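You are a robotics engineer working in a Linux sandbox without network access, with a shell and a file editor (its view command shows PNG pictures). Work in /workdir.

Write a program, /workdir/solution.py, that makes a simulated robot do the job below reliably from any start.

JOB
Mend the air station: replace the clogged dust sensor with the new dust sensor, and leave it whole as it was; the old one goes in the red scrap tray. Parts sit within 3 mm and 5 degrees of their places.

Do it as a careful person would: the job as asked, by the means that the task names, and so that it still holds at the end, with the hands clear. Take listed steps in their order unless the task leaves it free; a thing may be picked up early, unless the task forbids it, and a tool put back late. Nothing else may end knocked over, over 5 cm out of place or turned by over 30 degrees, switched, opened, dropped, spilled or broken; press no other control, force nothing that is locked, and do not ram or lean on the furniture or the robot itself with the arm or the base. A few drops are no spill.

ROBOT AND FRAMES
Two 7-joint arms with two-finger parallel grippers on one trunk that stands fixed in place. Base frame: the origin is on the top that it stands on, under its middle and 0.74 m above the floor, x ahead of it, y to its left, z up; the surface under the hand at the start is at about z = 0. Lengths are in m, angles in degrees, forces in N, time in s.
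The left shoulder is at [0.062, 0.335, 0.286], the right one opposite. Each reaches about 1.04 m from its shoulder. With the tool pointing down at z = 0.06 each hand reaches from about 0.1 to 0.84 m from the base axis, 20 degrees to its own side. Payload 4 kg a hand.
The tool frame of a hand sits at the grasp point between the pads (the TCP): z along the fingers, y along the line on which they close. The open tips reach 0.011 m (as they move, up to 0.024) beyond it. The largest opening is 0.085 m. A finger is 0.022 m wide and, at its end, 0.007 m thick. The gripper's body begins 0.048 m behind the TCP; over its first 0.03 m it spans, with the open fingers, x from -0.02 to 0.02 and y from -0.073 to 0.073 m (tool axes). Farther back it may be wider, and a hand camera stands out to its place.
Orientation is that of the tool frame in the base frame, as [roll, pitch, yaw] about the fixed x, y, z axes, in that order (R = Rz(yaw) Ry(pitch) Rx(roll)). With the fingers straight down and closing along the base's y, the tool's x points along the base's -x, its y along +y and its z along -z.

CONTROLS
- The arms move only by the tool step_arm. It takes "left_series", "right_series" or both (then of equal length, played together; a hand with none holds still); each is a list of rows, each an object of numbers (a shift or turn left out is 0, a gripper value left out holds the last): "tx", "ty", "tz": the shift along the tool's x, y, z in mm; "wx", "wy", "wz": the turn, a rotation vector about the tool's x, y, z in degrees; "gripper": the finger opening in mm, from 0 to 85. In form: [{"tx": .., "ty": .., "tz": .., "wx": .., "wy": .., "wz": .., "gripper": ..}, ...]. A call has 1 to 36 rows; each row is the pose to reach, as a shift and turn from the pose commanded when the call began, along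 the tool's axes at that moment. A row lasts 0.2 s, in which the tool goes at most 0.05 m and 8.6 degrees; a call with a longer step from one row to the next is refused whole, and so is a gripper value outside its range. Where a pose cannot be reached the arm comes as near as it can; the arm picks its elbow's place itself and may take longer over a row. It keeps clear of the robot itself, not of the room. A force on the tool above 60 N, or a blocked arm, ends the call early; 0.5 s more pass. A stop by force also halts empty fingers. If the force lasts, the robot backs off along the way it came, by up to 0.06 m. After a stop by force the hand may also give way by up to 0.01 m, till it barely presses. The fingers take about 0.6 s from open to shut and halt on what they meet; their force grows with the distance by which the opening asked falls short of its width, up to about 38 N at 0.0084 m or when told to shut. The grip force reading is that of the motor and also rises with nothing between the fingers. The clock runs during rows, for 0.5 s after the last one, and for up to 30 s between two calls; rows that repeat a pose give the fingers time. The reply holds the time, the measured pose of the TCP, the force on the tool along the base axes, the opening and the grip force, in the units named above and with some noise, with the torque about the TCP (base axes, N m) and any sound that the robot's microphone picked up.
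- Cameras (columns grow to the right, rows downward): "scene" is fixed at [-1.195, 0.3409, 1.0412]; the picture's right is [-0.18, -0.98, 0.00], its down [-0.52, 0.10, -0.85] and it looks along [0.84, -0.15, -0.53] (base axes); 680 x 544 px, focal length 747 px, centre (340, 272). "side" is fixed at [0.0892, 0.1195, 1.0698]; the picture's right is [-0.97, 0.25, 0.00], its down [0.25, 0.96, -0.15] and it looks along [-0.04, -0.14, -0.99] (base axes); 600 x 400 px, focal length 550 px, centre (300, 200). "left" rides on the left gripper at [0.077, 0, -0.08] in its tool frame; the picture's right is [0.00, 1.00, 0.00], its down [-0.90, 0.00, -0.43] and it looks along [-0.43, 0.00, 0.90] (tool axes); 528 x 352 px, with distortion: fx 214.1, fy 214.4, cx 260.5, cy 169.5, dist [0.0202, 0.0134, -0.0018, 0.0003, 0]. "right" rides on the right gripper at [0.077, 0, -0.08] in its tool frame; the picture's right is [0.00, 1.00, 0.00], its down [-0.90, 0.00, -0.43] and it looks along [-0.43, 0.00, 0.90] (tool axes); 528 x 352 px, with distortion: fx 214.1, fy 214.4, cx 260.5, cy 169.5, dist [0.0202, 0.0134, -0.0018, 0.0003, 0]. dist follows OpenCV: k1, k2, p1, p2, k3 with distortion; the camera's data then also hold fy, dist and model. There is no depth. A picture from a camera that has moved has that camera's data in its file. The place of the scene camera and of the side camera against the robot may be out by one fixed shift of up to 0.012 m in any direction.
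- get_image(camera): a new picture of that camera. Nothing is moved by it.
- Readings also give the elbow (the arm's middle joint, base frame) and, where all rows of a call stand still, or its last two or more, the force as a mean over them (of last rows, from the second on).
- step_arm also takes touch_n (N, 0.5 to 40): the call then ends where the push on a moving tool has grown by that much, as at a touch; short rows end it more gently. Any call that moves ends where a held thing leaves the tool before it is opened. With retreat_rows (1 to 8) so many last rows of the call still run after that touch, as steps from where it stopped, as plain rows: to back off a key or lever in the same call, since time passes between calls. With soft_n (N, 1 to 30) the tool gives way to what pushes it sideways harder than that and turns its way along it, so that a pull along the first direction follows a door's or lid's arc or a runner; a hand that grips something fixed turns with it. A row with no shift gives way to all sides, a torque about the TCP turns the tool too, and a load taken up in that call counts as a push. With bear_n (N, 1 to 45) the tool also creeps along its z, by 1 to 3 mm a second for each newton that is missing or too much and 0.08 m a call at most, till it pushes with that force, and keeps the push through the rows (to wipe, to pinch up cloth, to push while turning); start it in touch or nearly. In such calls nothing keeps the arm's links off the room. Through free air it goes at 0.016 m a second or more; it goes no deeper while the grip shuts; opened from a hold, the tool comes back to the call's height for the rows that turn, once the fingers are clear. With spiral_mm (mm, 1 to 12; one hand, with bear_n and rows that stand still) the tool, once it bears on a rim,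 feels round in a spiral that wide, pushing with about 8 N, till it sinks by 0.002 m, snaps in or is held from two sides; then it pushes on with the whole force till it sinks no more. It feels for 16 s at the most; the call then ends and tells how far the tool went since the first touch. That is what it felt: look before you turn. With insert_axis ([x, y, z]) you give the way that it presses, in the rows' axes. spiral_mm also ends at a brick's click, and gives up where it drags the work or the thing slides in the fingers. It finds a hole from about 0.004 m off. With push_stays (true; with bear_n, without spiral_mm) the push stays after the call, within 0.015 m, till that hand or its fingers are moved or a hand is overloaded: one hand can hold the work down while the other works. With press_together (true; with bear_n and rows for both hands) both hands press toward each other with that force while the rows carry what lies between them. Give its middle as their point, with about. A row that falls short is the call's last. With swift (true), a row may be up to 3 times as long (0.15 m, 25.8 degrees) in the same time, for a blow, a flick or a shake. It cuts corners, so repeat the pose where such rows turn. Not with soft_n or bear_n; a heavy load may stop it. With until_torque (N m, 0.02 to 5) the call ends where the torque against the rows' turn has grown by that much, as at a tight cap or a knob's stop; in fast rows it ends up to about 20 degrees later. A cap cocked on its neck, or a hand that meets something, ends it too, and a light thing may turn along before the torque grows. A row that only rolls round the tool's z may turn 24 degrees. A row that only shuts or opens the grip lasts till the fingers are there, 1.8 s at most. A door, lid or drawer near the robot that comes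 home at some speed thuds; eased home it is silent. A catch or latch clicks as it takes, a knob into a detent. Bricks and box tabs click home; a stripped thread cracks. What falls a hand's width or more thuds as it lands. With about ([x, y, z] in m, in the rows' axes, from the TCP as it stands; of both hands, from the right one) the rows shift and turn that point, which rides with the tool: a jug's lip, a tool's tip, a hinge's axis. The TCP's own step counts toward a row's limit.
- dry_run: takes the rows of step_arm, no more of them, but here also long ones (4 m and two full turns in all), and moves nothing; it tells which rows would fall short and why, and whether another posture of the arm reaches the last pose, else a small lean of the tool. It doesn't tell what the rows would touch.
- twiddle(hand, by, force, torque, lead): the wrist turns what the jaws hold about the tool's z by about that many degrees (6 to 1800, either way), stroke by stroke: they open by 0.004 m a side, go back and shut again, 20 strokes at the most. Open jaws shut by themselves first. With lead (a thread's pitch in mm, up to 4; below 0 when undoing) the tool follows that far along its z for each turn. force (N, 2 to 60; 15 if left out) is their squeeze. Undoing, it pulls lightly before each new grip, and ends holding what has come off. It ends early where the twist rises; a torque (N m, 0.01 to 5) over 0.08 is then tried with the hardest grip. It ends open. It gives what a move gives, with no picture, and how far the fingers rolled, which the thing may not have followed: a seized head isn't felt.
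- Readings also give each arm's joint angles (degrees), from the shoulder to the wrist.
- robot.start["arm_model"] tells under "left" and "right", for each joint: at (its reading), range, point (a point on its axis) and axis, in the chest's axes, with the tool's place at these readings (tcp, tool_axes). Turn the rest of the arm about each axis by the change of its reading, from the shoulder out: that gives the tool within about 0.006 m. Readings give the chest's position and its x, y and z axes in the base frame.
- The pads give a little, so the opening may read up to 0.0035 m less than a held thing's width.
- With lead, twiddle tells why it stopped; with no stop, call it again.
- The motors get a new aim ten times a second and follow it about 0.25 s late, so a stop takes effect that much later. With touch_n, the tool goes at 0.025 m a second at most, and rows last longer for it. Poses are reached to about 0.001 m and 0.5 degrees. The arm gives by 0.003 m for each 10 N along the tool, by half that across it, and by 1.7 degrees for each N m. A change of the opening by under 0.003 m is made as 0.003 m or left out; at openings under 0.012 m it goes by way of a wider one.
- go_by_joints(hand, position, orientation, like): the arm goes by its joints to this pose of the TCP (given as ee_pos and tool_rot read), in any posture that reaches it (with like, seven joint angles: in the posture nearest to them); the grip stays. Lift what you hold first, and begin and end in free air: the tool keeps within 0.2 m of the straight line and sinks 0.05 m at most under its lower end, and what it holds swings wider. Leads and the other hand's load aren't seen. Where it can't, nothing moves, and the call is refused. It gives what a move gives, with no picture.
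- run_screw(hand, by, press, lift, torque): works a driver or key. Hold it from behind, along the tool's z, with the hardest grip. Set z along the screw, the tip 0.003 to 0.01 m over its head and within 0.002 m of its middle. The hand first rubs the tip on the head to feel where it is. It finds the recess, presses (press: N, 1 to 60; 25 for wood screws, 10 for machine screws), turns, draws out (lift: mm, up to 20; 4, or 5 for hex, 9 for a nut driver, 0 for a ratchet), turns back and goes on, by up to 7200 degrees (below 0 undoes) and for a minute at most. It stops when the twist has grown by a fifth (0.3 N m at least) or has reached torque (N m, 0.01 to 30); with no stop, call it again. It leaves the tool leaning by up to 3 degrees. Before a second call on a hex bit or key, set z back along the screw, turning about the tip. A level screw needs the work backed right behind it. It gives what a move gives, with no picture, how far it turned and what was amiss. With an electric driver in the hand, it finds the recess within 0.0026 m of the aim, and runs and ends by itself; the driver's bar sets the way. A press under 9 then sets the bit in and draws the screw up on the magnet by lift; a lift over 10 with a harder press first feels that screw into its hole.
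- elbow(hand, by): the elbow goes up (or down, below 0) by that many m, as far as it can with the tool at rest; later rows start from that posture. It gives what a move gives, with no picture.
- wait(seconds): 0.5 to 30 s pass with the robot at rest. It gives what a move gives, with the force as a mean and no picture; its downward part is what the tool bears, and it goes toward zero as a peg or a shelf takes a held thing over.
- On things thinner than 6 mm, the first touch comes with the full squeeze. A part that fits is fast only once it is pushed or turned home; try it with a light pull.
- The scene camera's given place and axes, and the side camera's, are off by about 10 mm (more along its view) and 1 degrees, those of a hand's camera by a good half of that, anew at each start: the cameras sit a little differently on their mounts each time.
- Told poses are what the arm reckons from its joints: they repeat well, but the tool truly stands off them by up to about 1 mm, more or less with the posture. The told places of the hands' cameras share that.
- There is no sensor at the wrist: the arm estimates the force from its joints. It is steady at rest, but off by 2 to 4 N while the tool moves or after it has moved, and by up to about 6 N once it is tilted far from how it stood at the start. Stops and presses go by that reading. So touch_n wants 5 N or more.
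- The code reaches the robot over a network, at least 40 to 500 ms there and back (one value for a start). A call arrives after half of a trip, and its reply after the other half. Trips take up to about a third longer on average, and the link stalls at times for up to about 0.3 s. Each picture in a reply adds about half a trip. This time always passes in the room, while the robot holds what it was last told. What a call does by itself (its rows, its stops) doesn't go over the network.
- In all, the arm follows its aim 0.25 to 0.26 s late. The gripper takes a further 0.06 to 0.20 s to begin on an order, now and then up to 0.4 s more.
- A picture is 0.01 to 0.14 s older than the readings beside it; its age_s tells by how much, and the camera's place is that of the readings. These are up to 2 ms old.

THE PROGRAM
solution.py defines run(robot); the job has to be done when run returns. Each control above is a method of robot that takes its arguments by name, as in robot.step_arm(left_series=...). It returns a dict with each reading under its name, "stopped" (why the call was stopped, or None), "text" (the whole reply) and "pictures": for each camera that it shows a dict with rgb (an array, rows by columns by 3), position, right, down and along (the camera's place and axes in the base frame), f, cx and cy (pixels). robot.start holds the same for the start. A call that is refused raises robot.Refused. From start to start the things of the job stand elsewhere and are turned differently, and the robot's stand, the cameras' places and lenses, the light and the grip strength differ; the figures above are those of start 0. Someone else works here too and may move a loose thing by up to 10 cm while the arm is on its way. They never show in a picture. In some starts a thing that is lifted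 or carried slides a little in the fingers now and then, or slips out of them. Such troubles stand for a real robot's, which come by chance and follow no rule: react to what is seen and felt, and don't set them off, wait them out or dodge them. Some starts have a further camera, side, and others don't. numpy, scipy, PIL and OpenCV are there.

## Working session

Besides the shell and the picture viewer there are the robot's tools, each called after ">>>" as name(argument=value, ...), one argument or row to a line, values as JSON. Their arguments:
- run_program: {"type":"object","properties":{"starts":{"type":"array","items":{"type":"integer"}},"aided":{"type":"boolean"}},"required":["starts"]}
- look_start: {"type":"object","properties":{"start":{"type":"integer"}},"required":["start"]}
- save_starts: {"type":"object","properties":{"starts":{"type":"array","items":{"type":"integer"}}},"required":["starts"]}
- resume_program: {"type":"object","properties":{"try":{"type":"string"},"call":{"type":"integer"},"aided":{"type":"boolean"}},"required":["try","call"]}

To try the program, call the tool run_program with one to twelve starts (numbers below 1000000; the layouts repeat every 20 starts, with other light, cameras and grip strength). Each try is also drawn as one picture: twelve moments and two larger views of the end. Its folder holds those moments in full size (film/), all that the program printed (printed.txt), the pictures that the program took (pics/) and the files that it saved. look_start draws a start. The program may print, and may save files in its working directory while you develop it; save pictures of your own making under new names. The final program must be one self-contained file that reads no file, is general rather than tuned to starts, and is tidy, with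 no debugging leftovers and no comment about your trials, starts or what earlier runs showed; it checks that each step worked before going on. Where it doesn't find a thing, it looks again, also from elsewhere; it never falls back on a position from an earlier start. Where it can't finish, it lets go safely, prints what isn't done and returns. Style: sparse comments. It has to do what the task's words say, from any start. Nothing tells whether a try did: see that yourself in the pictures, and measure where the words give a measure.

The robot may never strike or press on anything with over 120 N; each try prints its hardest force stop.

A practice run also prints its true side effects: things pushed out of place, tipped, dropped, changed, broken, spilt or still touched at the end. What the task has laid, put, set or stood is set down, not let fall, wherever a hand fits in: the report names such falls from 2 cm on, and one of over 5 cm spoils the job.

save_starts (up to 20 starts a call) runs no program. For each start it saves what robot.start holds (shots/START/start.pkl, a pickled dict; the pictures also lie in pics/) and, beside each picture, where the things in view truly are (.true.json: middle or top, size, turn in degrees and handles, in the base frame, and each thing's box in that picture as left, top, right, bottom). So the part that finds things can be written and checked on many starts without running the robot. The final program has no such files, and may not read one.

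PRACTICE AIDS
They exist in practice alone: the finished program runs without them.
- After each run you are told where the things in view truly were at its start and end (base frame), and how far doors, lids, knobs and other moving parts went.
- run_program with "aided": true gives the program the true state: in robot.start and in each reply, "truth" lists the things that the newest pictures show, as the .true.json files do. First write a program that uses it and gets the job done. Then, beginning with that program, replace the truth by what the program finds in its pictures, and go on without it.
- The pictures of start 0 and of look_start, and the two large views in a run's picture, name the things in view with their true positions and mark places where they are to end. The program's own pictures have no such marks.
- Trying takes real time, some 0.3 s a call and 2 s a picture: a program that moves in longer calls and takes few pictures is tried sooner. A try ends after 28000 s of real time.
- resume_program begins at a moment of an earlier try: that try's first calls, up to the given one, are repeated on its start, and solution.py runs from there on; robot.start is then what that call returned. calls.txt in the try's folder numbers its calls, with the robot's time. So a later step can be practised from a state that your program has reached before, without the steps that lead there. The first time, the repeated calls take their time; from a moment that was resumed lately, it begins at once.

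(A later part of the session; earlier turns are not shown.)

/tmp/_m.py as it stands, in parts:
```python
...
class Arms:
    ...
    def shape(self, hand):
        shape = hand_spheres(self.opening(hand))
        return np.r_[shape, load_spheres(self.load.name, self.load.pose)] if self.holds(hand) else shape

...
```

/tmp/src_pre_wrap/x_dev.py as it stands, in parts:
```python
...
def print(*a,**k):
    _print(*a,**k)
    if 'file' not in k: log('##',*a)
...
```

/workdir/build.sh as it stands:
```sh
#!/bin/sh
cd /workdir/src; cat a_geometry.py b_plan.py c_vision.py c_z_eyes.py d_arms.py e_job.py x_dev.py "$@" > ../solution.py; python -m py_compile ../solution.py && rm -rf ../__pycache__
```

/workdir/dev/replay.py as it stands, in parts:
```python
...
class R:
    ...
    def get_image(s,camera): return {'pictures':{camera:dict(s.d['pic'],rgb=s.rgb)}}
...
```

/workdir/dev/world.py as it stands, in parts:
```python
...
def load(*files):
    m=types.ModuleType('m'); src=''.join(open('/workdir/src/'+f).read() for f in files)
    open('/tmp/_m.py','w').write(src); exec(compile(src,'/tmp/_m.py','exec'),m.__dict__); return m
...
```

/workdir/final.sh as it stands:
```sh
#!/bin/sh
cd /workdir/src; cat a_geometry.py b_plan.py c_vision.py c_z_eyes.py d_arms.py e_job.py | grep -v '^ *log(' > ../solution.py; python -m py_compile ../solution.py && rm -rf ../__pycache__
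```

>>> run_program(
  starts=[31400,31401,31402,31403,31404,31405,31406,31407,31408,31409],
)

```text
start 31400: the program ran to its end; ended at 587 s after 317 calls; force stops 0; side effects: none; picture: runs/040_start31400/film.png
truly, at the start (base frame, m): air station base middle [0.125, 0.154, 0.024], turned -109.0 degrees; new dust sensor middle [0.074, -0.073, 0.011], turned 53.0 degrees; air station hood middle [0.125, 0.154, 0.032], turned -109.0 degrees; red scrap tray top [0.192, -0.022, 0.004], turned -148.0 degrees; orange power switch middle [0.47, 0.207, 0.089], slid to 0.0 (shut 0.0, open 0.016); red plug middle [0.413, 0.458, 0.006], turned 135.0 degrees; red plug middle [0.444, 0.427, 0.006], turned 135.0 degrees; yellow plug middle [0.476, 0.394, 0.006], turned 135.0 degrees; green plug middle [0.341, 0.386, 0.006], turned -45.0 degrees; yellow plug middle [0.507, 0.363, 0.006], turned 135.0 degrees; green plug middle [0.372, 0.355, 0.006], turned -45.0 degrees; blue plug middle [0.405, 0.323, 0.006], turned -45.0 degrees; blue plug middle [0.436, 0.292, 0.006], turned -45.0 degrees; blue patch lead middle [0.331, 0.218, 0.003]; scrap tray middle [0.192, -0.022, 0.011], turned -148.0 degrees; patch chart middle [0.674, 0.125, 0.187], turned -135.0 degrees
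truly, at the end (base frame, m): air station base middle [0.125, 0.154, 0.024], turned -109.0 degrees; new dust sensor middle [0.125, 0.155, 0.026], turned -109.0 degrees; clamp bar middle [0.125, 0.154, 0.042], turned -109.0 degrees; air station hood middle [0.125, 0.154, 0.032], turned -109.0 degrees; clogged dust sensor middle [0.192, -0.022, 0.015], turned -87.0 degrees; red scrap tray top [0.192, -0.022, 0.004], turned -148.0 degrees; blue patch lead middle [0.331, 0.218, 0.003]; green plug middle [0.372, 0.355, 0.006], turned -45.0 degrees; green patch lead middle [0.268, 0.282, 0.003]; green plug middle [0.341, 0.386, 0.006], turned -45.0 degrees; yellow plug middle [0.507, 0.363, 0.006], turned 135.0 degrees; yellow plug middle [0.476, 0.394, 0.006], turned 135.0 degrees; red plug middle [0.444, 0.427, 0.006], turned 135.0 degrees; scrap tray middle [0.192, -0.022, 0.011], turned -148.0 degrees; red plug middle [0.413, 0.458, 0.006], turned 135.0 degrees; patch chart middle [0.674, 0.125, 0.187], turned -135.0 degrees
truly, parts that move: orange power switch slides from 0 (shut) to 16 (open) mm: 0 at the start, 0 to 0 on the way, 0 at the end
Trouble: the left hand was held up on its way.
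Trouble: the left hand was held up on its way.
Trouble: the left hand was held up on its way.
Trouble: the left hand was held up on its way.
Trouble: the new sensor left the fingers.
The air station is mended.

start 31401: the program ran to its end; ended at 480 s after 271 calls; force stops 2, the hardest at 66 N; side effects: none; picture: runs/040_start31401/film.png
truly, at the start (base frame, m): air station base middle [0.144, 0.157, 0.024], turned 161.0 degrees; new dust sensor middle [0.086, -0.063, 0.011], turned -28.0 degrees; air station hood middle [0.144, 0.157, 0.032], turned 161.0 degrees; red scrap tray top [0.221, -0.006, 0.004], turned -126.0 degrees; red plug middle [0.448, 0.493, 0.006], turned 135.0 degrees; green plug middle [0.377, 0.422, 0.006], turned -45.0 degrees; orange power switch middle [0.506, 0.242, 0.089], slid to 0.0 (shut 0.0, open 0.016); red plug middle [0.479, 0.462, 0.006], turned 135.0 degrees; green plug middle [0.408, 0.391, 0.006], turned -45.0 degrees; scrap tray middle [0.221, -0.006, 0.011], turned -126.0 degrees; yellow plug middle [0.512, 0.429, 0.006], turned 135.0 degrees; blue plug middle [0.44, 0.358, 0.006], turned -45.0 degrees; green patch lead middle [0.303, 0.317, 0.003]; blue patch lead middle [0.366, 0.253, 0.003]; yellow plug middle [0.543, 0.398, 0.006], turned 135.0 degrees; blue plug middle [0.471, 0.327, 0.006], turned -45.0 degrees
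truly, at the end (base frame, m): air station base middle [0.143, 0.157, 0.024], turned 161.0 degrees; new dust sensor middle [0.143, 0.157, 0.026], turned -19.0 degrees; clamp bar middle [0.143, 0.158, 0.042], turned 161.0 degrees; air station hood middle [0.143, 0.157, 0.032], turned 161.0 degrees; clogged dust sensor middle [0.221, -0.007, 0.015], turned 146.0 degrees; red scrap tray top [0.221, -0.006, 0.004], turned -126.0 degrees; green patch lead middle [0.303, 0.317, 0.003]; blue patch lead middle [0.366, 0.253, 0.003]; orange power switch middle [0.506, 0.242, 0.089], slid to 0.0 (shut 0.0, open 0.016); green plug middle [0.408, 0.391, 0.006], turned -45.0 degrees; blue plug middle [0.44, 0.358, 0.006], turned -45.0 degrees; green plug middle [0.377, 0.422, 0.006], turned -45.0 degrees; blue plug middle [0.471, 0.327, 0.006], turned -45.0 degrees; scrap tray middle [0.221, -0.006, 0.011], turned -126.0 degrees; red plug middle [0.479, 0.462, 0.006], turned 135.0 degrees; yellow plug middle [0.512, 0.429, 0.006], turned 135.0 degrees
truly, parts that move: orange power switch slides from 0 (shut) to 16 (open) mm: 0 at the start, 0 to 0 on the way, 0 at the end
Trouble: the right hand was held up on its way.
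Trouble: the new sensor left the fingers.
The air station is mended.

start 31402: the program ran to its end; ended at 365 s after 227 calls; force stops 0; side effects: none; picture: runs/040_start31402/film.png
truly, at the start (base frame, m): air station base middle [0.255, 0.097, 0.024], turned -137.0 degrees; new dust sensor middle [0.156, -0.061, 0.011], turned -62.0 degrees; air station hood middle [0.255, 0.097, 0.032], turned -137.0 degrees; red scrap tray top [0.303, -0.037, 0.004], turned -135.0 degrees; orange power switch middle [0.576, 0.242, 0.089], slid to 0.0 (shut 0.0, open 0.016); blue plug middle [0.511, 0.358, 0.006], turned -45.0 degrees; blue plug middle [0.542, 0.327, 0.006], turned -45.0 degrees; green plug middle [0.478, 0.391, 0.006], turned -45.0 degrees; green plug middle [0.447, 0.422, 0.006], turned -45.0 degrees; yellow plug middle [0.582, 0.429, 0.006], turned 135.0 degrees; yellow plug middle [0.613, 0.398, 0.006], turned 135.0 degrees; red plug middle [0.55, 0.462, 0.006], turned 135.0 degrees; red plug middle [0.519, 0.493, 0.006], turned 135.0 degrees; blue patch lead middle [0.437, 0.253, 0.003]; green patch lead middle [0.374, 0.317, 0.003]; scrap tray middle [0.303, -0.037, 0.011], turned -135.0 degrees
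truly, at the end (base frame, m): air station base middle [0.255, 0.097, 0.024], turned -137.0 degrees; new dust sensor middle [0.255, 0.097, 0.026], turned -137.0 degrees; air station hood middle [0.255, 0.097, 0.032], turned -137.0 degrees; clogged dust sensor middle [0.303, -0.036, 0.015], turned 165.0 degrees; red scrap tray top [0.303, -0.037, 0.004], turned -135.0 degrees; green patch lead middle [0.374, 0.317, 0.003]; blue patch lead middle [0.437, 0.253, 0.003]; green plug middle [0.478, 0.391, 0.006], turned -45.0 degrees; green plug middle [0.447, 0.422, 0.006], turned -45.0 degrees; blue plug middle [0.511, 0.358, 0.006], turned -45.0 degrees; orange power switch middle [0.576, 0.242, 0.089], slid to 0.0 (shut 0.0, open 0.016); blue plug middle [0.542, 0.327, 0.006], turned -45.0 degrees; scrap tray middle [0.303, -0.037, 0.011], turned -135.0 degrees; red plug middle [0.55, 0.462, 0.006], turned 135.0 degrees; red plug middle [0.519, 0.493, 0.006], turned 135.0 degrees; yellow plug middle [0.582, 0.429, 0.006], turned 135.0 degrees
truly, parts that move: orange power switch slides from 0 (shut) to 16 (open) mm: 0 at the start, 0 to 0 on the way, 0 at the end
The air station is mended.

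start 31403: the program ran to its end; ended at 412 s after 255 calls; force stops 0; side effects: none; picture: runs/040_start31403/film.png
truly, at the start (base frame, m): air station base middle [0.254, -0.02, 0.024], turned -83.0 degrees; new dust sensor middle [0.16, -0.143, 0.011], turned -76.0 degrees; air station hood middle [0.254, -0.02, 0.032], turned -83.0 degrees; red scrap tray top [0.417, -0.066, 0.004], turned -9.0 degrees; orange power switch middle [0.436, 0.279, 0.089], slid to 0.0 (shut 0.0, open 0.016); blue patch lead middle [0.33, 0.188, 0.003]; scrap tray middle [0.417, -0.066, 0.011], turned -9.0 degrees; patch chart middle [0.637, 0.365, 0.187], turned -90.0 degrees; green patch lead middle [0.24, 0.188, 0.003]; blue plug middle [0.352, 0.315, 0.006], turned 0.0 degrees; blue plug middle [0.308, 0.315, 0.006], turned 0.0 degrees; green plug middle [0.262, 0.315, 0.006], turned 0.0 degrees; green plug middle [0.218, 0.315, 0.006], turned 0.0 degrees; yellow plug middle [0.352, 0.416, 0.006], turned -180.0 degrees
truly, at the end (base frame, m): air station base middle [0.254, -0.021, 0.024], turned -83.0 degrees; new dust sensor middle [0.254, -0.021, 0.026], turned -83.0 degrees; air station hood middle [0.254, -0.021, 0.032], turned -83.0 degrees; clogged dust sensor middle [0.418, -0.066, 0.015], turned -69.0 degrees; red scrap tray top [0.417, -0.066, 0.004], turned -9.0 degrees; scrap tray middle [0.417, -0.066, 0.011], turned -9.0 degrees; blue patch lead middle [0.33, 0.188, 0.003]; green patch lead middle [0.24, 0.188, 0.003]; orange t-shirt middle [0.078, -0.514, 0.026], its own corners (two of the hem, then the upper outer ends) [[0.06, -0.506, 0.001], [0.094, -0.565, 0.001], [0.116, -0.601, 0.005], [0.012, -0.441, 0.001]],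 the middle of its top edge [0.079, -0.629, 0.001], 24% lying open; orange power switch middle [0.436, 0.279, 0.089], slid to 0.0 (shut 0.0, open 0.016); green plug middle [0.262, 0.315, 0.006], turned 0.0 degrees; blue plug middle [0.308, 0.315, 0.006], turned 0.0 degrees; green plug middle [0.218, 0.315, 0.006], turned 0.0 degrees; blue plug middle [0.352, 0.315, 0.006], turned 0.0 degrees; folded orange t-shirt middle [0.095, -0.805, 0.031], turned -89.0 degrees; folded orange t-shirt middle [0.105, -0.801, 0.01], turned -91.0 degrees
truly, parts that move: orange power switch slides from 0 (shut) to 16 (open) mm: 0 at the start, 0 to 0 on the way, 0 at the end
Trouble: the fingers did not close on the new sensor.
The air station is mended.

start 31404: the program ran to its end; ended at 310 s after 203 calls; force stops 0; side effects: none; picture: runs/040_start31404/film.png
truly, at the start (base frame, m): air station base middle [0.206, -0.05, 0.024], turned -90.0 degrees; new dust sensor middle [0.47, -0.129, 0.011], turned 94.0 degrees; air station hood middle [0.206, -0.05, 0.032], turned -90.0 degrees; red scrap tray top [0.352, -0.006, 0.004], turned -11.0 degrees; orange power switch middle [0.436, 0.279, 0.089], slid to 0.0 (shut 0.0, open 0.016); scrap tray middle [0.352, -0.006, 0.011], turned -11.0 degrees; blue patch lead middle [0.33, 0.188, 0.003]; green patch lead middle [0.24, 0.188, 0.003]; blue plug middle [0.352, 0.315, 0.006], turned 0.0 degrees; patch chart middle [0.637, 0.365, 0.187], turned -90.0 degrees; blue plug middle [0.308, 0.315, 0.006], turned 0.0 degrees; green plug middle [0.262, 0.315, 0.006], turned 0.0 degrees; green plug middle [0.218, 0.315, 0.006], turned 0.0 degrees; yellow plug middle [0.352, 0.416, 0.006], turned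 -180.0 degrees; yellow plug middle [0.308, 0.416, 0.006], turned -180.0 degrees; red plug middle [0.262, 0.416, 0.006], turned -180.0 degrees
truly, at the end (base frame, m): air station base middle [0.206, -0.05, 0.024], turned -90.0 degrees; new dust sensor middle [0.206, -0.051, 0.026], turned 90.0 degrees; air station hood middle [0.206, -0.05, 0.032], turned -90.0 degrees; clogged dust sensor middle [0.352, -0.007, 0.015], turned -102.0 degrees; red scrap tray top [0.352, -0.006, 0.004], turned -11.0 degrees; scrap tray middle [0.352, -0.006, 0.011], turned -11.0 degrees; green patch lead middle [0.24, 0.188, 0.003]; blue patch lead middle [0.33, 0.188, 0.003]; orange power switch middle [0.436, 0.279, 0.089], slid to 0.0 (shut 0.0, open 0.016); green plug middle [0.218, 0.315, 0.006], turned 0.0 degrees; green plug middle [0.262, 0.315, 0.006], turned 0.0 degrees; blue plug middle [0.308, 0.315, 0.006], turned 0.0 degrees; blue plug middle [0.352, 0.315, 0.006], turned 0.0 degrees
truly, parts that move: orange power switch slides from 0 (shut) to 16 (open) mm: 0 at the start, 0 to 0 on the way, 0 at the end
The air station is mended.

start 31405: the program ran to its end; ended at 380 s after 217 calls; force stops 0; side effects: none; picture: runs/040_start31405/film.png
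truly, at the start (base frame, m): air station base middle [0.209, 0.119, 0.024], turned -163.0 degrees; new dust sensor middle [0.137, -0.061, 0.011], turned -73.0 degrees; air station hood middle [0.209, 0.119, 0.032], turned -163.0 degrees; red scrap tray top [0.303, -0.037, 0.004], turned -135.0 degrees; orange power switch middle [0.576, 0.242, 0.089], slid to 0.0 (shut 0.0, open 0.016); scrap tray middle [0.303, -0.037, 0.011], turned -135.0 degrees; blue patch lead middle [0.437, 0.253, 0.003]; blue plug middle [0.511, 0.358, 0.006], turned -45.0 degrees; green patch lead middle [0.374, 0.317, 0.003]; green plug middle [0.478, 0.391, 0.006], turned -45.0 degrees; blue plug middle [0.542, 0.327, 0.006], turned -45.0 degrees; green plug middle [0.447, 0.422, 0.006], turned -45.0 degrees; yellow plug middle [0.582, 0.429, 0.006], turned 135.0 degrees; red plug middle [0.55, 0.462, 0.006], turned 135.0 degrees; yellow plug middle [0.613, 0.398, 0.006], turned 135.0 degrees; red plug middle [0.519, 0.493, 0.006], turned 135.0 degrees
truly, at the end (base frame, m): air station base middle [0.209, 0.12, 0.024], turned -164.0 degrees; new dust sensor middle [0.209, 0.12, 0.026], turned -164.0 degrees; air station hood middle [0.209, 0.12, 0.032], turned -164.0 degrees; clogged dust sensor middle [0.304, -0.036, 0.015], turned 165.0 degrees; red scrap tray top [0.303, -0.037, 0.004], turned -135.0 degrees; green patch lead middle [0.374, 0.317, 0.003]; blue patch lead middle [0.437, 0.253, 0.003]; green plug middle [0.447, 0.422, 0.006], turned -45.0 degrees; green plug middle [0.478, 0.391, 0.006], turned -45.0 degrees; orange power switch middle [0.576, 0.242, 0.089], slid to 0.0 (shut 0.0, open 0.016); scrap tray middle [0.303, -0.037, 0.011], turned -135.0 degrees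; red plug middle [0.519, 0.493, 0.006], turned 135.0 degrees
truly, parts that move: orange power switch slides from 0 (shut) to 16 (open) mm: 0 at the start, 0 to 0 on the way, 0 at the end
The air station is mended.

start 31406: the program ran to its end; ended at 334 s after 214 calls; force stops 0; side effects: none; picture: runs/040_start31406/film.png
truly, at the start (base frame, m): air station base middle [0.206, 0.01, 0.024], turned -105.0 degrees; new dust sensor middle [0.428, -0.037, 0.011], turned 20.0 degrees; air station hood middle [0.206, 0.01, 0.032], turned -105.0 degrees; red scrap tray top [0.375, -0.147, 0.004], turned 170.0 degrees; scrap tray middle [0.375, -0.147, 0.011], turned 170.0 degrees; orange power switch middle [0.436, 0.279, 0.089], slid to 0.0 (shut 0.0, open 0.016); blue patch lead middle [0.33, 0.188, 0.003]; patch chart middle [0.637, 0.365, 0.187], turned -90.0 degrees; green patch lead middle [0.24, 0.188, 0.003]; blue plug middle [0.352, 0.314, 0.006], turned 0.0 degrees; blue plug middle [0.308, 0.314, 0.006], turned 0.0 degrees; green plug middle [0.262, 0.314, 0.006], turned 0.0 degrees; green plug middle [0.218, 0.314, 0.006], turned 0.0 degrees
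truly, at the end (base frame, m): air station base middle [0.207, 0.01, 0.024], turned -105.0 degrees; new dust sensor middle [0.207, 0.01, 0.026], turned -105.0 degrees; air station hood middle [0.207, 0.01, 0.032], turned -105.0 degrees; clogged dust sensor middle [0.375, -0.147, 0.015], turned -99.0 degrees; red scrap tray top [0.375, -0.147, 0.004], turned 170.0 degrees; green patch lead middle [0.24, 0.188, 0.003]; blue patch lead middle [0.33, 0.188, 0.003]; scrap tray middle [0.375, -0.147, 0.011], turned 170.0 degrees; orange t-shirt middle [0.078, -0.514, 0.026], its own corners (two of the hem, then the upper outer ends) [[0.06, -0.506, 0.001], [0.094, -0.565, 0.001], [0.116, -0.601, 0.005], [0.012, -0.441, 0.001]], the middle of its top edge [0.078, -0.629, 0.001], 24% lying open; green plug middle [0.218, 0.314, 0.006], turned 0.0 degrees; green plug middle [0.262, 0.314, 0.006], turned 0.0 degrees; orange power switch middle [0.436, 0.279, 0.089], slid to 0.0 (shut 0.0, open 0.016); blue plug middle [0.308, 0.314, 0.006], turned 0.0 degrees; blue plug middle [0.352, 0.314, 0.006], turned 0.0 degrees; red plug middle [0.218, 0.415, 0.006], turned 180.0 degrees; red plug middle [0.262, 0.415, 0.006], turned 180.0 degrees
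truly, parts that move: orange power switch slides from 0 (shut) to 16 (open) mm: 0 at the start, 0 to 0 on the way, 0 at the end
The air station is mended.

start 31407: the program ran to its end; ended at 333 s after 221 calls; force stops 0; side effects: none; picture: runs/040_start31407/film.png
truly, at the start (base frame, m): air station base middle [0.272, 0.11, 0.024], turned -139.0 degrees; new dust sensor middle [0.223, -0.042, 0.011], turned -48.0 degrees; air station hood middle [0.272, 0.11, 0.032], turned -139.0 degrees; red scrap tray top [0.341, 0.018, 0.004], turned 125.0 degrees; green plug middle [0.478, 0.391, 0.006], turned -45.0 degrees; green plug middle [0.447, 0.422, 0.006], turned -45.0 degrees; orange power switch middle [0.576, 0.242, 0.089], slid to 0.0 (shut 0.0, open 0.016); blue plug middle [0.511, 0.358, 0.006], turned -45.0 degrees; red plug middle [0.55, 0.462, 0.006], turned 135.0 degrees; red plug middle [0.519, 0.493, 0.006], turned 135.0 degrees; yellow plug middle [0.582, 0.429, 0.006], turned 135.0 degrees; blue plug middle [0.542, 0.327, 0.006], turned -45.0 degrees; yellow plug middle [0.613, 0.398, 0.006], turned 135.0 degrees; green patch lead middle [0.374, 0.317, 0.003]; blue patch lead middle [0.437, 0.253, 0.003]; scrap tray middle [0.341, 0.018, 0.011], turned 125.0 degrees
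truly, at the end (base frame, m): air station base middle [0.272, 0.109, 0.024], turned -139.0 degrees; new dust sensor middle [0.272, 0.11, 0.026], turned -139.0 degrees; air station hood middle [0.272, 0.109, 0.032], turned -139.0 degrees; clogged dust sensor middle [0.341, 0.019, 0.015], turned -145.0 degrees; red scrap tray top [0.341, 0.018, 0.004], turned 125.0 degrees; green patch lead middle [0.374, 0.317, 0.003]; blue patch lead middle [0.437, 0.253, 0.003]; green plug middle [0.478, 0.391, 0.006], turned -45.0 degrees; green plug middle [0.447, 0.422, 0.006], turned -45.0 degrees; blue plug middle [0.511, 0.358, 0.006], turned -45.0 degrees; scrap tray middle [0.341, 0.018, 0.011], turned 125.0 degrees; orange power switch middle [0.576, 0.242, 0.089], slid to 0.0 (shut 0.0, open 0.016); blue plug middle [0.542, 0.327, 0.006], turned -45.0 degrees; red plug middle [0.55, 0.462, 0.006], turned 135.0 degrees; red plug middle [0.519, 0.493, 0.006], turned 135.0 degrees; yellow plug middle [0.582, 0.429, 0.006], turned 135.0 degrees
truly, parts that move: orange power switch slides from 0 (shut) to 16 (open) mm: 0 at the start, 0 to 0 on the way, 0 at the end
The air station is mended.

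start 31408: the program ran to its end; ended at 364 s after 208 calls; force stops 0; side effects: none; picture: runs/040_start31408/film.png
truly, at the start (base frame, m): air station base middle [0.212, -0.072, 0.024], turned -114.0 degrees; new dust sensor middle [0.308, 0.051, 0.011], turned 174.0 degrees; air station hood middle [0.212, -0.072, 0.032], turned -114.0 degrees; red scrap tray top [0.371, -0.191, 0.004], turned -121.0 degrees; orange power switch middle [0.436, 0.279, 0.089], slid to 0.0 (shut 0.0, open 0.016); patch chart middle [0.637, 0.365, 0.187], turned -90.0 degrees; scrap tray middle [0.371, -0.191, 0.011], turned -121.0 degrees; blue patch lead middle [0.33, 0.188, 0.003]; blue plug middle [0.352, 0.315, 0.006], turned 0.0 degrees
truly, at the end (base frame, m): air station base middle [0.213, -0.072, 0.024], turned -114.0 degrees; new dust sensor middle [0.213, -0.073, 0.026], turned 66.0 degrees; air station hood middle [0.213, -0.072, 0.032], turned -115.0 degrees; clogged dust sensor middle [0.371, -0.191, 0.015], turned -61.0 degrees; red scrap tray top [0.371, -0.191, 0.004], turned -121.0 degrees; scrap tray middle [0.371, -0.191, 0.011], turned -121.0 degrees; green patch lead middle [0.24, 0.188, 0.003]; blue patch lead middle [0.33, 0.188, 0.003]; orange t-shirt middle [0.078, -0.514, 0.026], its own corners (two of the hem, then the upper outer ends) [[0.06, -0.506, 0.001], [0.094, -0.565, 0.001], [0.116, -0.601, 0.005], [0.012, -0.441, 0.001]], the middle of its top edge [0.079, -0.629, 0.001], 24% lying open; orange power switch middle [0.436, 0.279, 0.089], slid to 0.0 (shut 0.0, open 0.016); green plug middle [0.262, 0.315, 0.006], turned 0.0 degrees; green plug middle [0.218, 0.315, 0.006], turned 0.0 degrees; blue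 plug middle [0.308, 0.315, 0.006], turned 0.0 degrees; blue plug middle [0.352, 0.315, 0.006], turned 0.0 degrees
truly, parts that move: orange power switch slides from 0 (shut) to 16 (open) mm: 0 at the start, 0 to 0 on the way, 0 at the end
The air station is mended.

start 31409: the program ran to its end; ended at 388 s after 230 calls; force stops 0; side effects: none; picture: runs/040_start31409/film.png
truly, at the start (base frame, m): air station base middle [0.237, 0.192, 0.024], turned -161.0 degrees; new dust sensor middle [0.053, 0.126, 0.011], turned 100.0 degrees; air station hood middle [0.237, 0.192, 0.032], turned -161.0 degrees; red scrap tray top [0.2, 0.016, 0.004], turned 157.0 degrees; red plug middle [0.448, 0.564, 0.006], turned 135.0 degrees; scrap tray middle [0.2, 0.016, 0.011], turned 157.0 degrees; green plug middle [0.377, 0.492, 0.006], turned -45.0 degrees; red plug middle [0.479, 0.533, 0.006], turned 135.0 degrees; orange power switch middle [0.506, 0.313, 0.089], slid to 0.0 (shut 0.0, open 0.016); green plug middle [0.408, 0.461, 0.006], turned -45.0 degrees; yellow plug middle [0.512, 0.5, 0.006], turned 135.0 degrees; blue plug middle [0.44, 0.429, 0.006], turned -45.0 degrees; yellow plug middle [0.543, 0.469, 0.006], turned 135.0 degrees; blue patch lead middle [0.366, 0.324, 0.003]; blue plug middle [0.471, 0.398, 0.006], turned -45.0 degrees; green patch lead middle [0.303, 0.388, 0.003]
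truly, at the end (base frame, m): air station base middle [0.237, 0.191, 0.024], turned -161.0 degrees; new dust sensor middle [0.236, 0.191, 0.026], turned 19.0 degrees; air station hood middle [0.237, 0.191, 0.032], turned -161.0 degrees; clogged dust sensor middle [0.2, 0.016, 0.015], turned -143.0 degrees; red scrap tray top [0.2, 0.016, 0.004], turned 157.0 degrees; green plug middle [0.377, 0.492, 0.006], turned -45.0 degrees; green patch lead middle [0.303, 0.388, 0.003]; green plug middle [0.408, 0.461, 0.006], turned -45.0 degrees; blue plug middle [0.44, 0.429, 0.006], turned -45.0 degrees; red plug middle [0.448, 0.564, 0.006], turned 135.0 degrees; blue patch lead middle [0.366, 0.324, 0.003]; scrap tray middle [0.2, 0.016, 0.011], turned 157.0 degrees; red plug middle [0.479, 0.533, 0.006], turned 135.0 degrees; blue plug middle [0.471, 0.398, 0.006], turned -45.0 degrees; yellow plug middle [0.512, 0.5, 0.006], turned 135.0 degrees; orange power switch middle [0.506, 0.313, 0.089], slid to 0.0 (shut 0.0, open 0.016)
truly, parts that move: orange power switch slides from 0 (shut) to 16 (open) mm: 0 at the start, 0 to 0 on the way, 0 at the end
The air station is mended.
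```

```bash
cd /workdir; ls runs/040_start31401; head -c 1500 runs/040_start31401/calls.txt; echo; grep -n -i "stop\|force\|block" runs/040_start31401/calls.txt | cut -c1-250 | head -20; cat runs/040_start31401/printed.txt
```

```text
calls.txt
film
film.png
pics
printed.txt
solution.py
1 0.2 s get_image
2 1.7 s get_image
3 4.8 s step_arm
4 6.8 s go_by_joints
5 9.1 s go_by_joints
6 10.9 s go_by_joints
7 13.4 s go_by_joints
8 15.7 s go_by_joints
9 17.8 s go_by_joints
10 19.9 s go_by_joints
11 22.0 s go_by_joints
12 24.1 s go_by_joints
13 25.9 s go_by_joints
14 28.0 s go_by_joints
15 29.8 s go_by_joints
16 30.1 s get_image
17 33.0 s go_by_joints
18 34.6 s go_by_joints
19 35.8 s go_by_joints
20 37.9 s go_by_joints
21 40.1 s go_by_joints
22 42.7 s go_by_joints
23 44.8 s go_by_joints
24 45.1 s get_image
25 54.1 s go_by_joints
26 56.5 s step_arm
27 57.7 s step_arm
28 58.0 s get_image
29 60.3 s step_arm
30 62.1 s step_arm
31 63.9 s step_arm
32 64.2 s get_image
33 66.6 s step_arm
34 68.5 s go_by_joints
35 70.4 s step_arm
36 72.2 s step_arm
37 73.6 s step_arm
38 73.9 s get_image
39 76.2 s step_arm
40 78.0 s step_arm
41 79.8 s step_arm
42 81.7 s step_arm
43 82.8 s step_arm
44 83.2 s get_image
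45 91.2 s step_arm
46 93.1 s step_arm
47 94.8 s step_arm
48 96.7 s step_arm
49 98.7 s step_arm
50 99.0 s get_image
51 101.0 s step_arm
52 101.3 s get_image
53 102.8 s step_arm
54 106.0 s step_arm
55 107.7 s step_arm
56 109.3 s step_arm
57 110.5 s go_by_joints
58 113.2 s step_arm
59 117.8 s step_arm
60 120.9 s step_arm
61 122.1 s step_arm
62 123.7 s step_arm
63 124.7 s step_arm
64 125.8 s step_arm
65 128.0 s step_arm
66 130.8 s step_arm
67 132.5 s go_by_joints
68 134.1 s go_by_joints
69 135.3 s go_by_joints
70 137.0 s step_arm
71 138.8 s step_arm
72 139.1 s get_image
73 143.0 s st
Trouble: the right hand was held up on its way.
Trouble: the new sensor left the fingers.
The air station is mended.
```

View /workdir/runs/040_start31401/film.png

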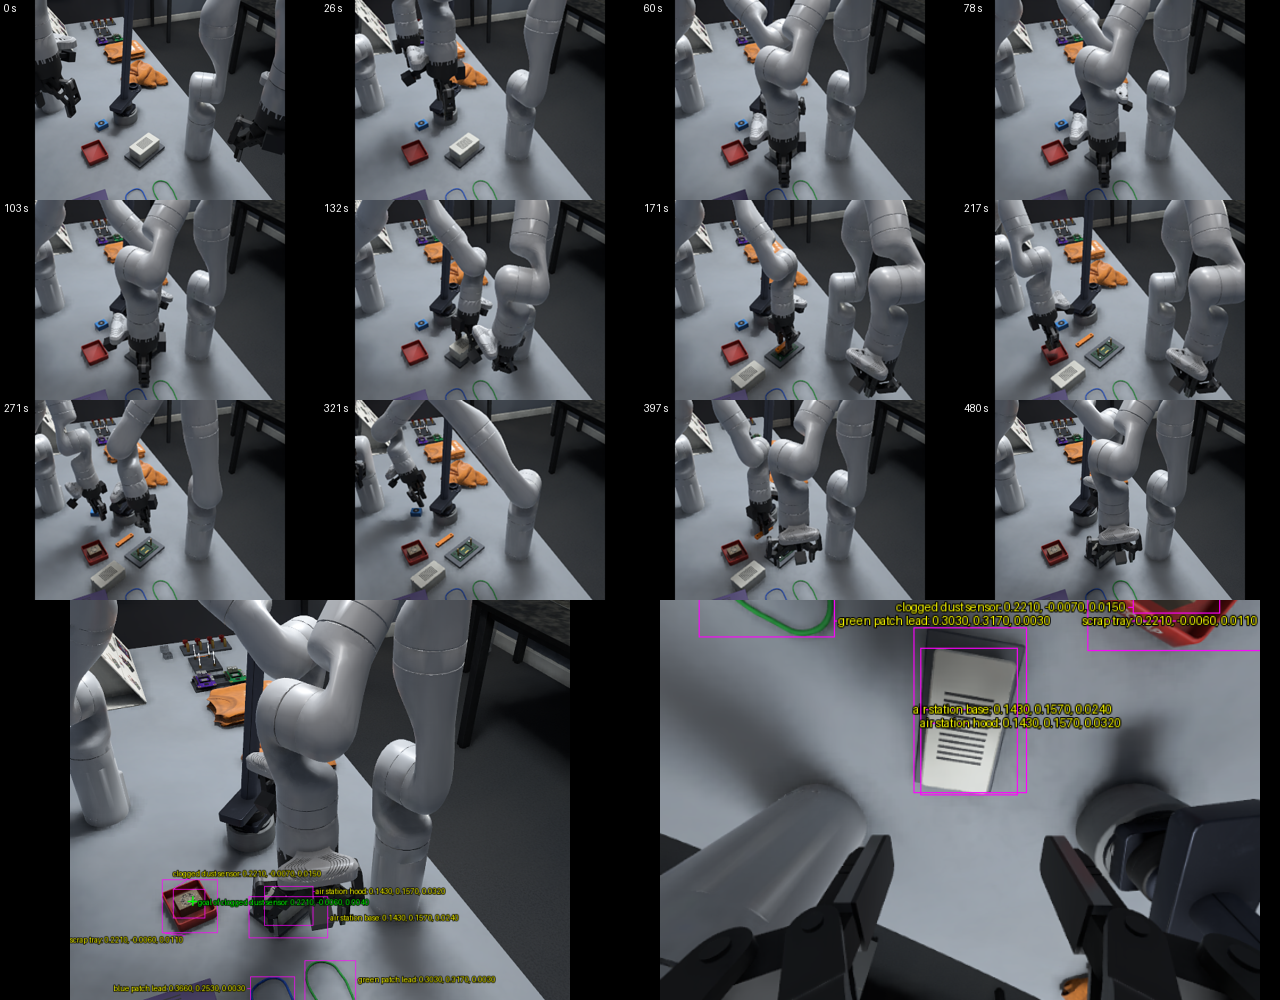

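```bash
cd /workdir && ./build.sh
```

```text
(no output)
```

>>> run_program(
  starts=[31400,31401,31403],
  aided=true,
)

```text
start 31400: the program ran to its end; ended at 481 s after 275 calls; force stops 0; side effects: none; picture: runs/041_start31400/film.png
truly, at the start (base frame, m): air station base middle [0.125, 0.154, 0.024], turned -109.0 degrees; new dust sensor middle [0.074, -0.073, 0.011], turned 53.0 degrees; air station hood middle [0.125, 0.154, 0.032], turned -109.0 degrees; red scrap tray top [0.192, -0.022, 0.004], turned -148.0 degrees; orange power switch middle [0.47, 0.207, 0.089], slid to 0.0 (shut 0.0, open 0.016); red plug middle [0.413, 0.458, 0.006], turned 135.0 degrees; red plug middle [0.444, 0.427, 0.006], turned 135.0 degrees; yellow plug middle [0.476, 0.394, 0.006], turned 135.0 degrees; green plug middle [0.341, 0.386, 0.006], turned -45.0 degrees; yellow plug middle [0.507, 0.363, 0.006], turned 135.0 degrees; green plug middle [0.372, 0.355, 0.006], turned -45.0 degrees; blue plug middle [0.405, 0.323, 0.006], turned -45.0 degrees; blue plug middle [0.436, 0.292, 0.006], turned -45.0 degrees; blue patch lead middle [0.331, 0.218, 0.003]; scrap tray middle [0.192, -0.022, 0.011], turned -148.0 degrees; patch chart middle [0.674, 0.125, 0.187], turned -135.0 degrees
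truly, at the end (base frame, m): air station base middle [0.125, 0.154, 0.024], turned -109.0 degrees; new dust sensor middle [0.125, 0.155, 0.026], turned 71.0 degrees; clamp bar middle [0.125, 0.154, 0.042], turned -109.0 degrees; air station hood middle [0.125, 0.154, 0.032], turned -109.0 degrees; clogged dust sensor middle [0.191, -0.022, 0.015], turned -87.0 degrees; red scrap tray top [0.192, -0.022, 0.004], turned -148.0 degrees; blue patch lead middle [0.331, 0.218, 0.003]; green plug middle [0.372, 0.355, 0.006], turned -45.0 degrees; green patch lead middle [0.268, 0.282, 0.003]; green plug middle [0.341, 0.386, 0.006], turned -45.0 degrees; yellow plug middle [0.507, 0.363, 0.006], turned 135.0 degrees; yellow plug middle [0.476, 0.394, 0.006], turned 135.0 degrees; red plug middle [0.444, 0.427, 0.006], turned 135.0 degrees; scrap tray middle [0.192, -0.022, 0.011], turned -148.0 degrees; red plug middle [0.413, 0.458, 0.006], turned 135.0 degrees; patch chart middle [0.674, 0.125, 0.187], turned -135.0 degrees
truly, parts that move: orange power switch slides from 0 (shut) to 16 (open) mm: 0 at the start, 0 to 0 on the way, 0 at the end
The air station is mended.

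start 31401: the program ran to its end; ended at 435 s after 247 calls; force stops 0; side effects: none; picture: runs/041_start31401/film.png
truly, at the start (base frame, m): air station base middle [0.144, 0.157, 0.024], turned 161.0 degrees; new dust sensor middle [0.086, -0.063, 0.011], turned -28.0 degrees; air station hood middle [0.144, 0.157, 0.032], turned 161.0 degrees; red scrap tray top [0.221, -0.006, 0.004], turned -126.0 degrees; red plug middle [0.448, 0.493, 0.006], turned 135.0 degrees; green plug middle [0.377, 0.422, 0.006], turned -45.0 degrees; orange power switch middle [0.506, 0.242, 0.089], slid to 0.0 (shut 0.0, open 0.016); red plug middle [0.479, 0.462, 0.006], turned 135.0 degrees; green plug middle [0.408, 0.391, 0.006], turned -45.0 degrees; scrap tray middle [0.221, -0.006, 0.011], turned -126.0 degrees; yellow plug middle [0.512, 0.429, 0.006], turned 135.0 degrees; blue plug middle [0.44, 0.358, 0.006], turned -45.0 degrees; green patch lead middle [0.303, 0.317, 0.003]; blue patch lead middle [0.366, 0.253, 0.003]; yellow plug middle [0.543, 0.398, 0.006], turned 135.0 degrees; blue plug middle [0.471, 0.327, 0.006], turned -45.0 degrees
truly, at the end (base frame, m): air station base middle [0.144, 0.158, 0.024], turned 161.0 degrees; new dust sensor middle [0.144, 0.157, 0.026], turned -19.0 degrees; clamp bar middle [0.143, 0.157, 0.042], turned 161.0 degrees; air station hood middle [0.144, 0.158, 0.032], turned 161.0 degrees; clogged dust sensor middle [0.221, -0.007, 0.015], turned 145.0 degrees; red scrap tray top [0.221, -0.006, 0.004], turned -125.0 degrees; green patch lead middle [0.303, 0.317, 0.003]; blue patch lead middle [0.366, 0.253, 0.003]; green plug middle [0.377, 0.422, 0.006], turned -45.0 degrees; green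 plug middle [0.408, 0.391, 0.006], turned -45.0 degrees; blue plug middle [0.44, 0.358, 0.006], turned -45.0 degrees; orange power switch middle [0.506, 0.242, 0.089], slid to 0.0 (shut 0.0, open 0.016); blue plug middle [0.471, 0.327, 0.006], turned -45.0 degrees; scrap tray middle [0.221, -0.006, 0.011], turned -125.0 degrees; red plug middle [0.479, 0.462, 0.006], turned 135.0 degrees; yellow plug middle [0.512, 0.429, 0.006], turned 135.0 degrees
truly, parts that move: orange power switch slides from 0 (shut) to 16 (open) mm: 0 at the start, 0 to 0 on the way, 0 at the end
The air station is mended.

start 31403: the program ran to its end; ended at 335 s after 208 calls; force stops 0; side effects: none; picture: runs/041_start31403/film.png
truly, at the start (base frame, m): air station base middle [0.254, -0.02, 0.024], turned -83.0 degrees; new dust sensor middle [0.16, -0.143, 0.011], turned -76.0 degrees; air station hood middle [0.254, -0.02, 0.032], turned -83.0 degrees; red scrap tray top [0.417, -0.066, 0.004], turned -9.0 degrees; orange power switch middle [0.436, 0.279, 0.089], slid to 0.0 (shut 0.0, open 0.016); blue patch lead middle [0.33, 0.188, 0.003]; scrap tray middle [0.417, -0.066, 0.011], turned -9.0 degrees; patch chart middle [0.637, 0.365, 0.187], turned -90.0 degrees; green patch lead middle [0.24, 0.188, 0.003]; blue plug middle [0.352, 0.315, 0.006], turned 0.0 degrees; blue plug middle [0.308, 0.315, 0.006], turned 0.0 degrees; green plug middle [0.262, 0.315, 0.006], turned 0.0 degrees; green plug middle [0.218, 0.315, 0.006], turned 0.0 degrees; yellow plug middle [0.352, 0.416, 0.006], turned -180.0 degrees
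truly, at the end (base frame, m): air station base middle [0.253, -0.021, 0.024], turned -83.0 degrees; new dust sensor middle [0.253, -0.02, 0.026], turned -83.0 degrees; air station hood middle [0.253, -0.021, 0.032], turned -83.0 degrees; clogged dust sensor middle [0.418, -0.065, 0.015], turned -70.0 degrees; red scrap tray top [0.417, -0.066, 0.004], turned -9.0 degrees; scrap tray middle [0.417, -0.066, 0.011], turned -9.0 degrees; green patch lead middle [0.24, 0.188, 0.003]; blue patch lead middle [0.33, 0.188, 0.003]; green plug middle [0.218, 0.315, 0.006], turned 0.0 degrees; green plug middle [0.262, 0.315, 0.006], turned 0.0 degrees; orange power switch middle [0.436, 0.279, 0.089], slid to 0.0 (shut 0.0, open 0.016); blue plug middle [0.308, 0.315, 0.006], turned 0.0 degrees; blue plug middle [0.352, 0.315, 0.006], turned 0.0 degrees; red plug middle [0.218, 0.416, 0.006], turned -180.0 degrees
truly, parts that move: orange power switch slides from 0 (shut) to 16 (open) mm: 0 at the start, 0 to 0 on the way, 0 at the end
The air station is mended.
```

```bash
cd /workdir && for r in 31401 31400; do echo $r; grep -n elbow runs/040_start$r/calls.txt | cut -d: -f2 | xargs; done; sed -n 135,200p runs/040_start31401/calls.txt | awk '{printf "%s:%s:%s ",$1,$2,substr($4,1,3)}'; echo; ls runs/040_start31401/pics | head -4; python3 - <<'E'
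import json,glob,numpy as np
np.set_printoptions(suppress=True,precision=3)
for r in ('31401',):
  for f in sorted(glob.glob(f'/workdir/runs/040_start{r}/pics/*.json'))[20:44]:
    if 'true' in f: continue
    d=json.load(open(f)); print(f.split('/')[-1],np.array(d['position']),np.array(d['along']))
E
grep -v "^  p" runs/041_start31401/log.txt | cut -c1-150
```

```text
31401
171 308.7 s elbow
31400
98 169.8 s elbow 101 173.8 s elbow 168 296.9 s elbow 171 300.4 s elbow 173 323.9 s elbow 176 327.2 s elbow 179 354.2 s elbow 182 357.4 s elbow 185 385.2 s elbow 188 388.3 s elbow 193 396.1 s elbow 197 401.8 s elbow
135:249.3:go_ 136:251.2:go_ 137:252.7:ste 138:254.7:go_ 139:256.2:go_ 140:256.5:get 141:258.9:go_ 142:260.3:go_ 143:260.6:get 144:263.2:go_ 145:265.1:go_ 146:266.1:go_ 147:266.4:get 148:268.9:go_ 149:270.9:go_ 150:272.3:go_ 151:272.6:get 152:275.0:go_ 153:276.5:go_ 154:276.8:get 155:278.6:ste 156:280.0:ste 157:281.7:go_ 158:284.5:go_ 159:287.7:go_ 160:288.7:go_ 161:290.4:go_ 162:291.8:go_ 163:295.4:ste 164:297.0:ste 165:297.4:get 166:299.7:go_ 167:302.2:go_ 168:304.3:go_ 169:305.8:go_ 170:307.6:ste 171:308.7:elb 172:309.9:ste 173:311.3:ste 174:312.7:ste 175:313.0:get 176:314.9:ste 177:316.9:ste 178:317.2:get 179:320.9:go_ 180:323.0:go_ 181:324.4:go_ 182:325.8:ste 183:326.1:get 184:327.5:ste 185:330.7:ste 186:332.1:ste 187:333.7:ste 188:335.5:ste 189:338.0:go_ 190:340.3:go_ 191:341.4:go_ 192:343.4:ste 193:347.0:ste 194:347.3:get 195:348.9:ste 196:349.2:get 197:350.6:ste 198:353.8:ste 199:356.0:ste 200:357.6:ste 
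000_left.json
000_left.png
000_right.json
000_right.png
116_right.json [0.072 0.181 0.168] [ 0.404 -0.138 -0.904]
118_right.json [0.096 0.069 0.148] [ 0.404 -0.138 -0.904]
121_right.json [0.049 0.085 0.149] [ 0.396 -0.135 -0.908]
127_right.json [0.049 0.085 0.152] [ 0.397 -0.136 -0.908]
130_right.json [0.117 0.167 0.177] [ 0.407 -0.138 -0.903]
132_right.json [0.072 0.182 0.173] [ 0.406 -0.142 -0.903]
139_right.json [0.073 0.181 0.174] [ 0.403 -0.136 -0.905]
141_right.json [0.2   0.    0.158] [ 0.35  -0.225 -0.909]
144_right.json [0.161 0.034 0.158] [ 0.335 -0.227 -0.914]
149_right.json [0.161 0.033 0.163] [ 0.335 -0.228 -0.914]
160_right.json [ 0.157 -0.098  0.172] [-0.486  0.261 -0.834]
162_right.json [ 0.166 -0.106  0.148] [-0.485  0.263 -0.834]
170_left.json [0.102 0.08  0.212] [ 0.296  0.533 -0.793]
173_left.json [0.175 0.043 0.282] [-0.162  0.585 -0.795]
177_left.json [0.231 0.142 0.212] [-0.602  0.103 -0.792]
182_left.json [0.144 0.077 0.192] [-0.007  0.61  -0.793]
185_left.json [0.204 0.106 0.192] [-0.47   0.389 -0.792]
197_left.json [ 0.05  -0.189  0.141] [-0.238  0.615 -0.752]
208_left.json [ 0.05  -0.189  0.154] [-0.238  0.615 -0.752]
211_left.json [ 0.05  -0.189  0.14 ] [-0.241  0.62  -0.747]
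217_left.json [ 0.062 -0.222  0.135] [-0.238  0.615 -0.752]
229_left.json [0.224 0.128 0.151] [-0.624  0.221 -0.75 ]
231_left.json [0.24  0.124 0.152] [-0.627  0.213 -0.749]
237_left.json [0.239 0.122 0.157] [-0.625  0.218 -0.75 ]
   elbow right True 0.011
open 3.6 right 0.0 [ 0.058 -0.032]
hold True -0.0025 1.0
pull 0.0029 0.1 12.6 False
set down hood 0.0001
transfer bar None 1.6 ('right', 0.016, 0)
   elbow right True 0.012
set down bar 0.0001
transfer old tray 0.1 ('right', 0.034, 0)
set down old 0.0032
confirm old 0.91 1.0 1.0 [-0.4 -1.1 -0.6  0.  -1.   0.1]
transfer new base 2.1 ('right', 0.034, 8)
   elbow right True 0.007
transfer new base 4.2 ('left', 0.034, 16)
seat new 0 0 [-0.3 -0.3 -0. ] [ 0.1 -0.1  0. ] 0.1 3.2 True
confirm new 1.0 0.88 0.89 [ 0.  -0.3 -0.3 -0.3  0.1  0.1]
transfer bar base 0.7 ('right', 0.016, 0)
seat bar 0 0 [ 0.  -0.4 -0. ] [-0.1 -0.2  0.1] 0.3 2.7 True
confirm bar 0.95 0.91 1.0 [-1.7 -0.3  0.4  0.1 -2.3  0.2]
transfer hood base 0.4 ('right', 0.057, 0)
seat hood 0 0 [-0.2  0.4  1.5] [ 0.1 -0.2  0.1] 1.2 1.3 True
push 22.8 True
   elbow right True 0.006
confirm old 1.0 1.0 1.0 [-0.1 -0.8 -1.2  0.8  0.7  0.7]
## The air station is mended.
```

```bash
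cd /workdir && cat > dev/probe.py <<'E'
import pickle
def run(robot):
    s=robot.start
    print(s.get('text'))
    for cam in ('scene','side','left','right'):
        try: robot.get_image(camera=cam)
        except Exception as e: print(cam,e)
E
cp dev/probe.py solution.py
```

```text
(no output)
```

>>> resume_program(
  try="040_start31401",
  call=168,
)

```text
start 31401: the program ran to its end; ended at 306 s after 4 calls; force stops 1, the hardest at 66 N; side effects: none; picture: runs/042_start31401/film.png
truly, at the start (base frame, m): air station base middle [0.144, 0.157, 0.024], turned 161.0 degrees; new dust sensor middle [0.086, -0.063, 0.011], turned -28.0 degrees; air station hood middle [0.144, 0.157, 0.032], turned 161.0 degrees; red scrap tray top [0.221, -0.006, 0.004], turned -126.0 degrees; red plug middle [0.448, 0.493, 0.006], turned 135.0 degrees; green plug middle [0.377, 0.422, 0.006], turned -45.0 degrees; orange power switch middle [0.506, 0.242, 0.089], slid to 0.0 (shut 0.0, open 0.016); red plug middle [0.479, 0.462, 0.006], turned 135.0 degrees; green plug middle [0.408, 0.391, 0.006], turned -45.0 degrees; scrap tray middle [0.221, -0.006, 0.011], turned -126.0 degrees; yellow plug middle [0.512, 0.429, 0.006], turned 135.0 degrees; blue plug middle [0.44, 0.358, 0.006], turned -45.0 degrees; green patch lead middle [0.303, 0.317, 0.003]; blue patch lead middle [0.366, 0.253, 0.003]; yellow plug middle [0.543, 0.398, 0.006], turned 135.0 degrees; blue plug middle [0.471, 0.327, 0.006], turned -45.0 degrees
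truly, at the end (base frame, m): air station base middle [0.143, 0.157, 0.024], turned 161.0 degrees; new dust sensor middle [0.027, -0.127, 0.011], turned -69.0 degrees; clamp bar middle [0.119, 0.061, 0.005], turned 161.0 degrees; air station hood middle [0.3, 0.101, 0.02], turned 161.0 degrees; clogged dust sensor middle [0.221, -0.007, 0.015], turned 146.0 degrees; red scrap tray top [0.221, -0.006, 0.004], turned -126.0 degrees; scrap tray middle [0.221, -0.006, 0.011], turned -126.0 degrees; orange t-shirt middle [-0.309, -0.065, 0.026], its own corners (two of the hem, then the upper outer ends) [[-0.316, -0.047, 0.001], [-0.333, -0.112, 0.001], [-0.343, -0.153, 0.005], [-0.304, 0.034, 0.001]], the middle of its top edge [-0.389, -0.146, 0.001], 24% lying open
truly, parts that move: orange power switch slides from 0 (shut) to 16 (open) mm: 0 at the start, 0 to 0 on the way, 0 at the end
time: 304.3
left_ee_pos: [0.0155, -0.0994, 0.0846]
left_tool_rot: [-179.9, 15.7, -68.7]
left_wrist_force: [-1.1, 1.4, 1.3]
left_moment: [-0.25, -0.17, -0.06]
left_opening: 0.0505
left_gripper_force: 0.1
left_joint angles: [86.5, 42.3, -8.2, 91.7, -1.0, 60.8, -23.9]
left_elbow: [0.0831, 0.048, 0.5979]
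right_ee_pos: [0.1905, -0.3961, 0.2116]
right_tool_rot: [174.4, -6.9, -35.8]
right_wrist_force: [-0.2, -0.6, 1.8]
right_moment: [0.21, -0.09, -0.05]
right_opening: 0.0499
right_gripper_force: 0.0
right_joint angles: [-26.5, -21.1, -10.0, 141.5, 4.9, 54.7, -21.8]
right_elbow: [-0.0792, -0.2671, 0.678]
chest position: [-0.0, -0.0001, 0.2858]
chest axes: [[1.0, 0.0, 0.0], [0.0, 1.0, 0.0], [0.0, 0.0, 1.0]]
stops so far: 1, the hardest at 66 N
stopped (right hand): the force on the tool passed its limit at 66 N (the readings are from after the stop); the commanded pose is now the measured one
```

```bash
cd /workdir && ls runs/042_start31401/pics runs/042_start31401/film; python3 -c "
import cv2,glob,numpy as np
fs=sorted(glob.glob('runs/042_start31401/pics/*.png')); print(fs)
ims=[cv2.imread(f) for f in fs[-4:]]
ims=[cv2.resize(i,(int(i.shape[1]*480/i.shape[0]),480)) for i in ims]
W=max(sum(i.shape[1] for i in ims[k:k+2]) for k in (0,2))
cv2.imwrite('/tmp/m.png',np.vstack([np.pad(np.hstack(ims[k:k+2]),((0,0),(0,W-sum(i.shape[1] for i in ims[k:k+2])),(0,0))) for k in (0,2) if ims[k:k+2]]))"; ./final.sh
```

```text
runs/042_start31401/film:
00_0s.png
01_20s.png
02_40s.png
03_72s.png
04_91s.png
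05_109s.png
06_132s.png
07_162s.png
08_193s.png
09_242s.png
10_288s.png
11_306s.png

runs/042_start31401/pics:
203_scene.json
203_scene.png
204_side.json
204_side.png
205_left.json
205_left.png
206_right.json
206_right.png
['runs/042_start31401/pics/203_scene.png', 'runs/042_start31401/pics/204_side.png', 'runs/042_start31401/pics/205_left.png', 'runs/042_start31401/pics/206_right.png']
```

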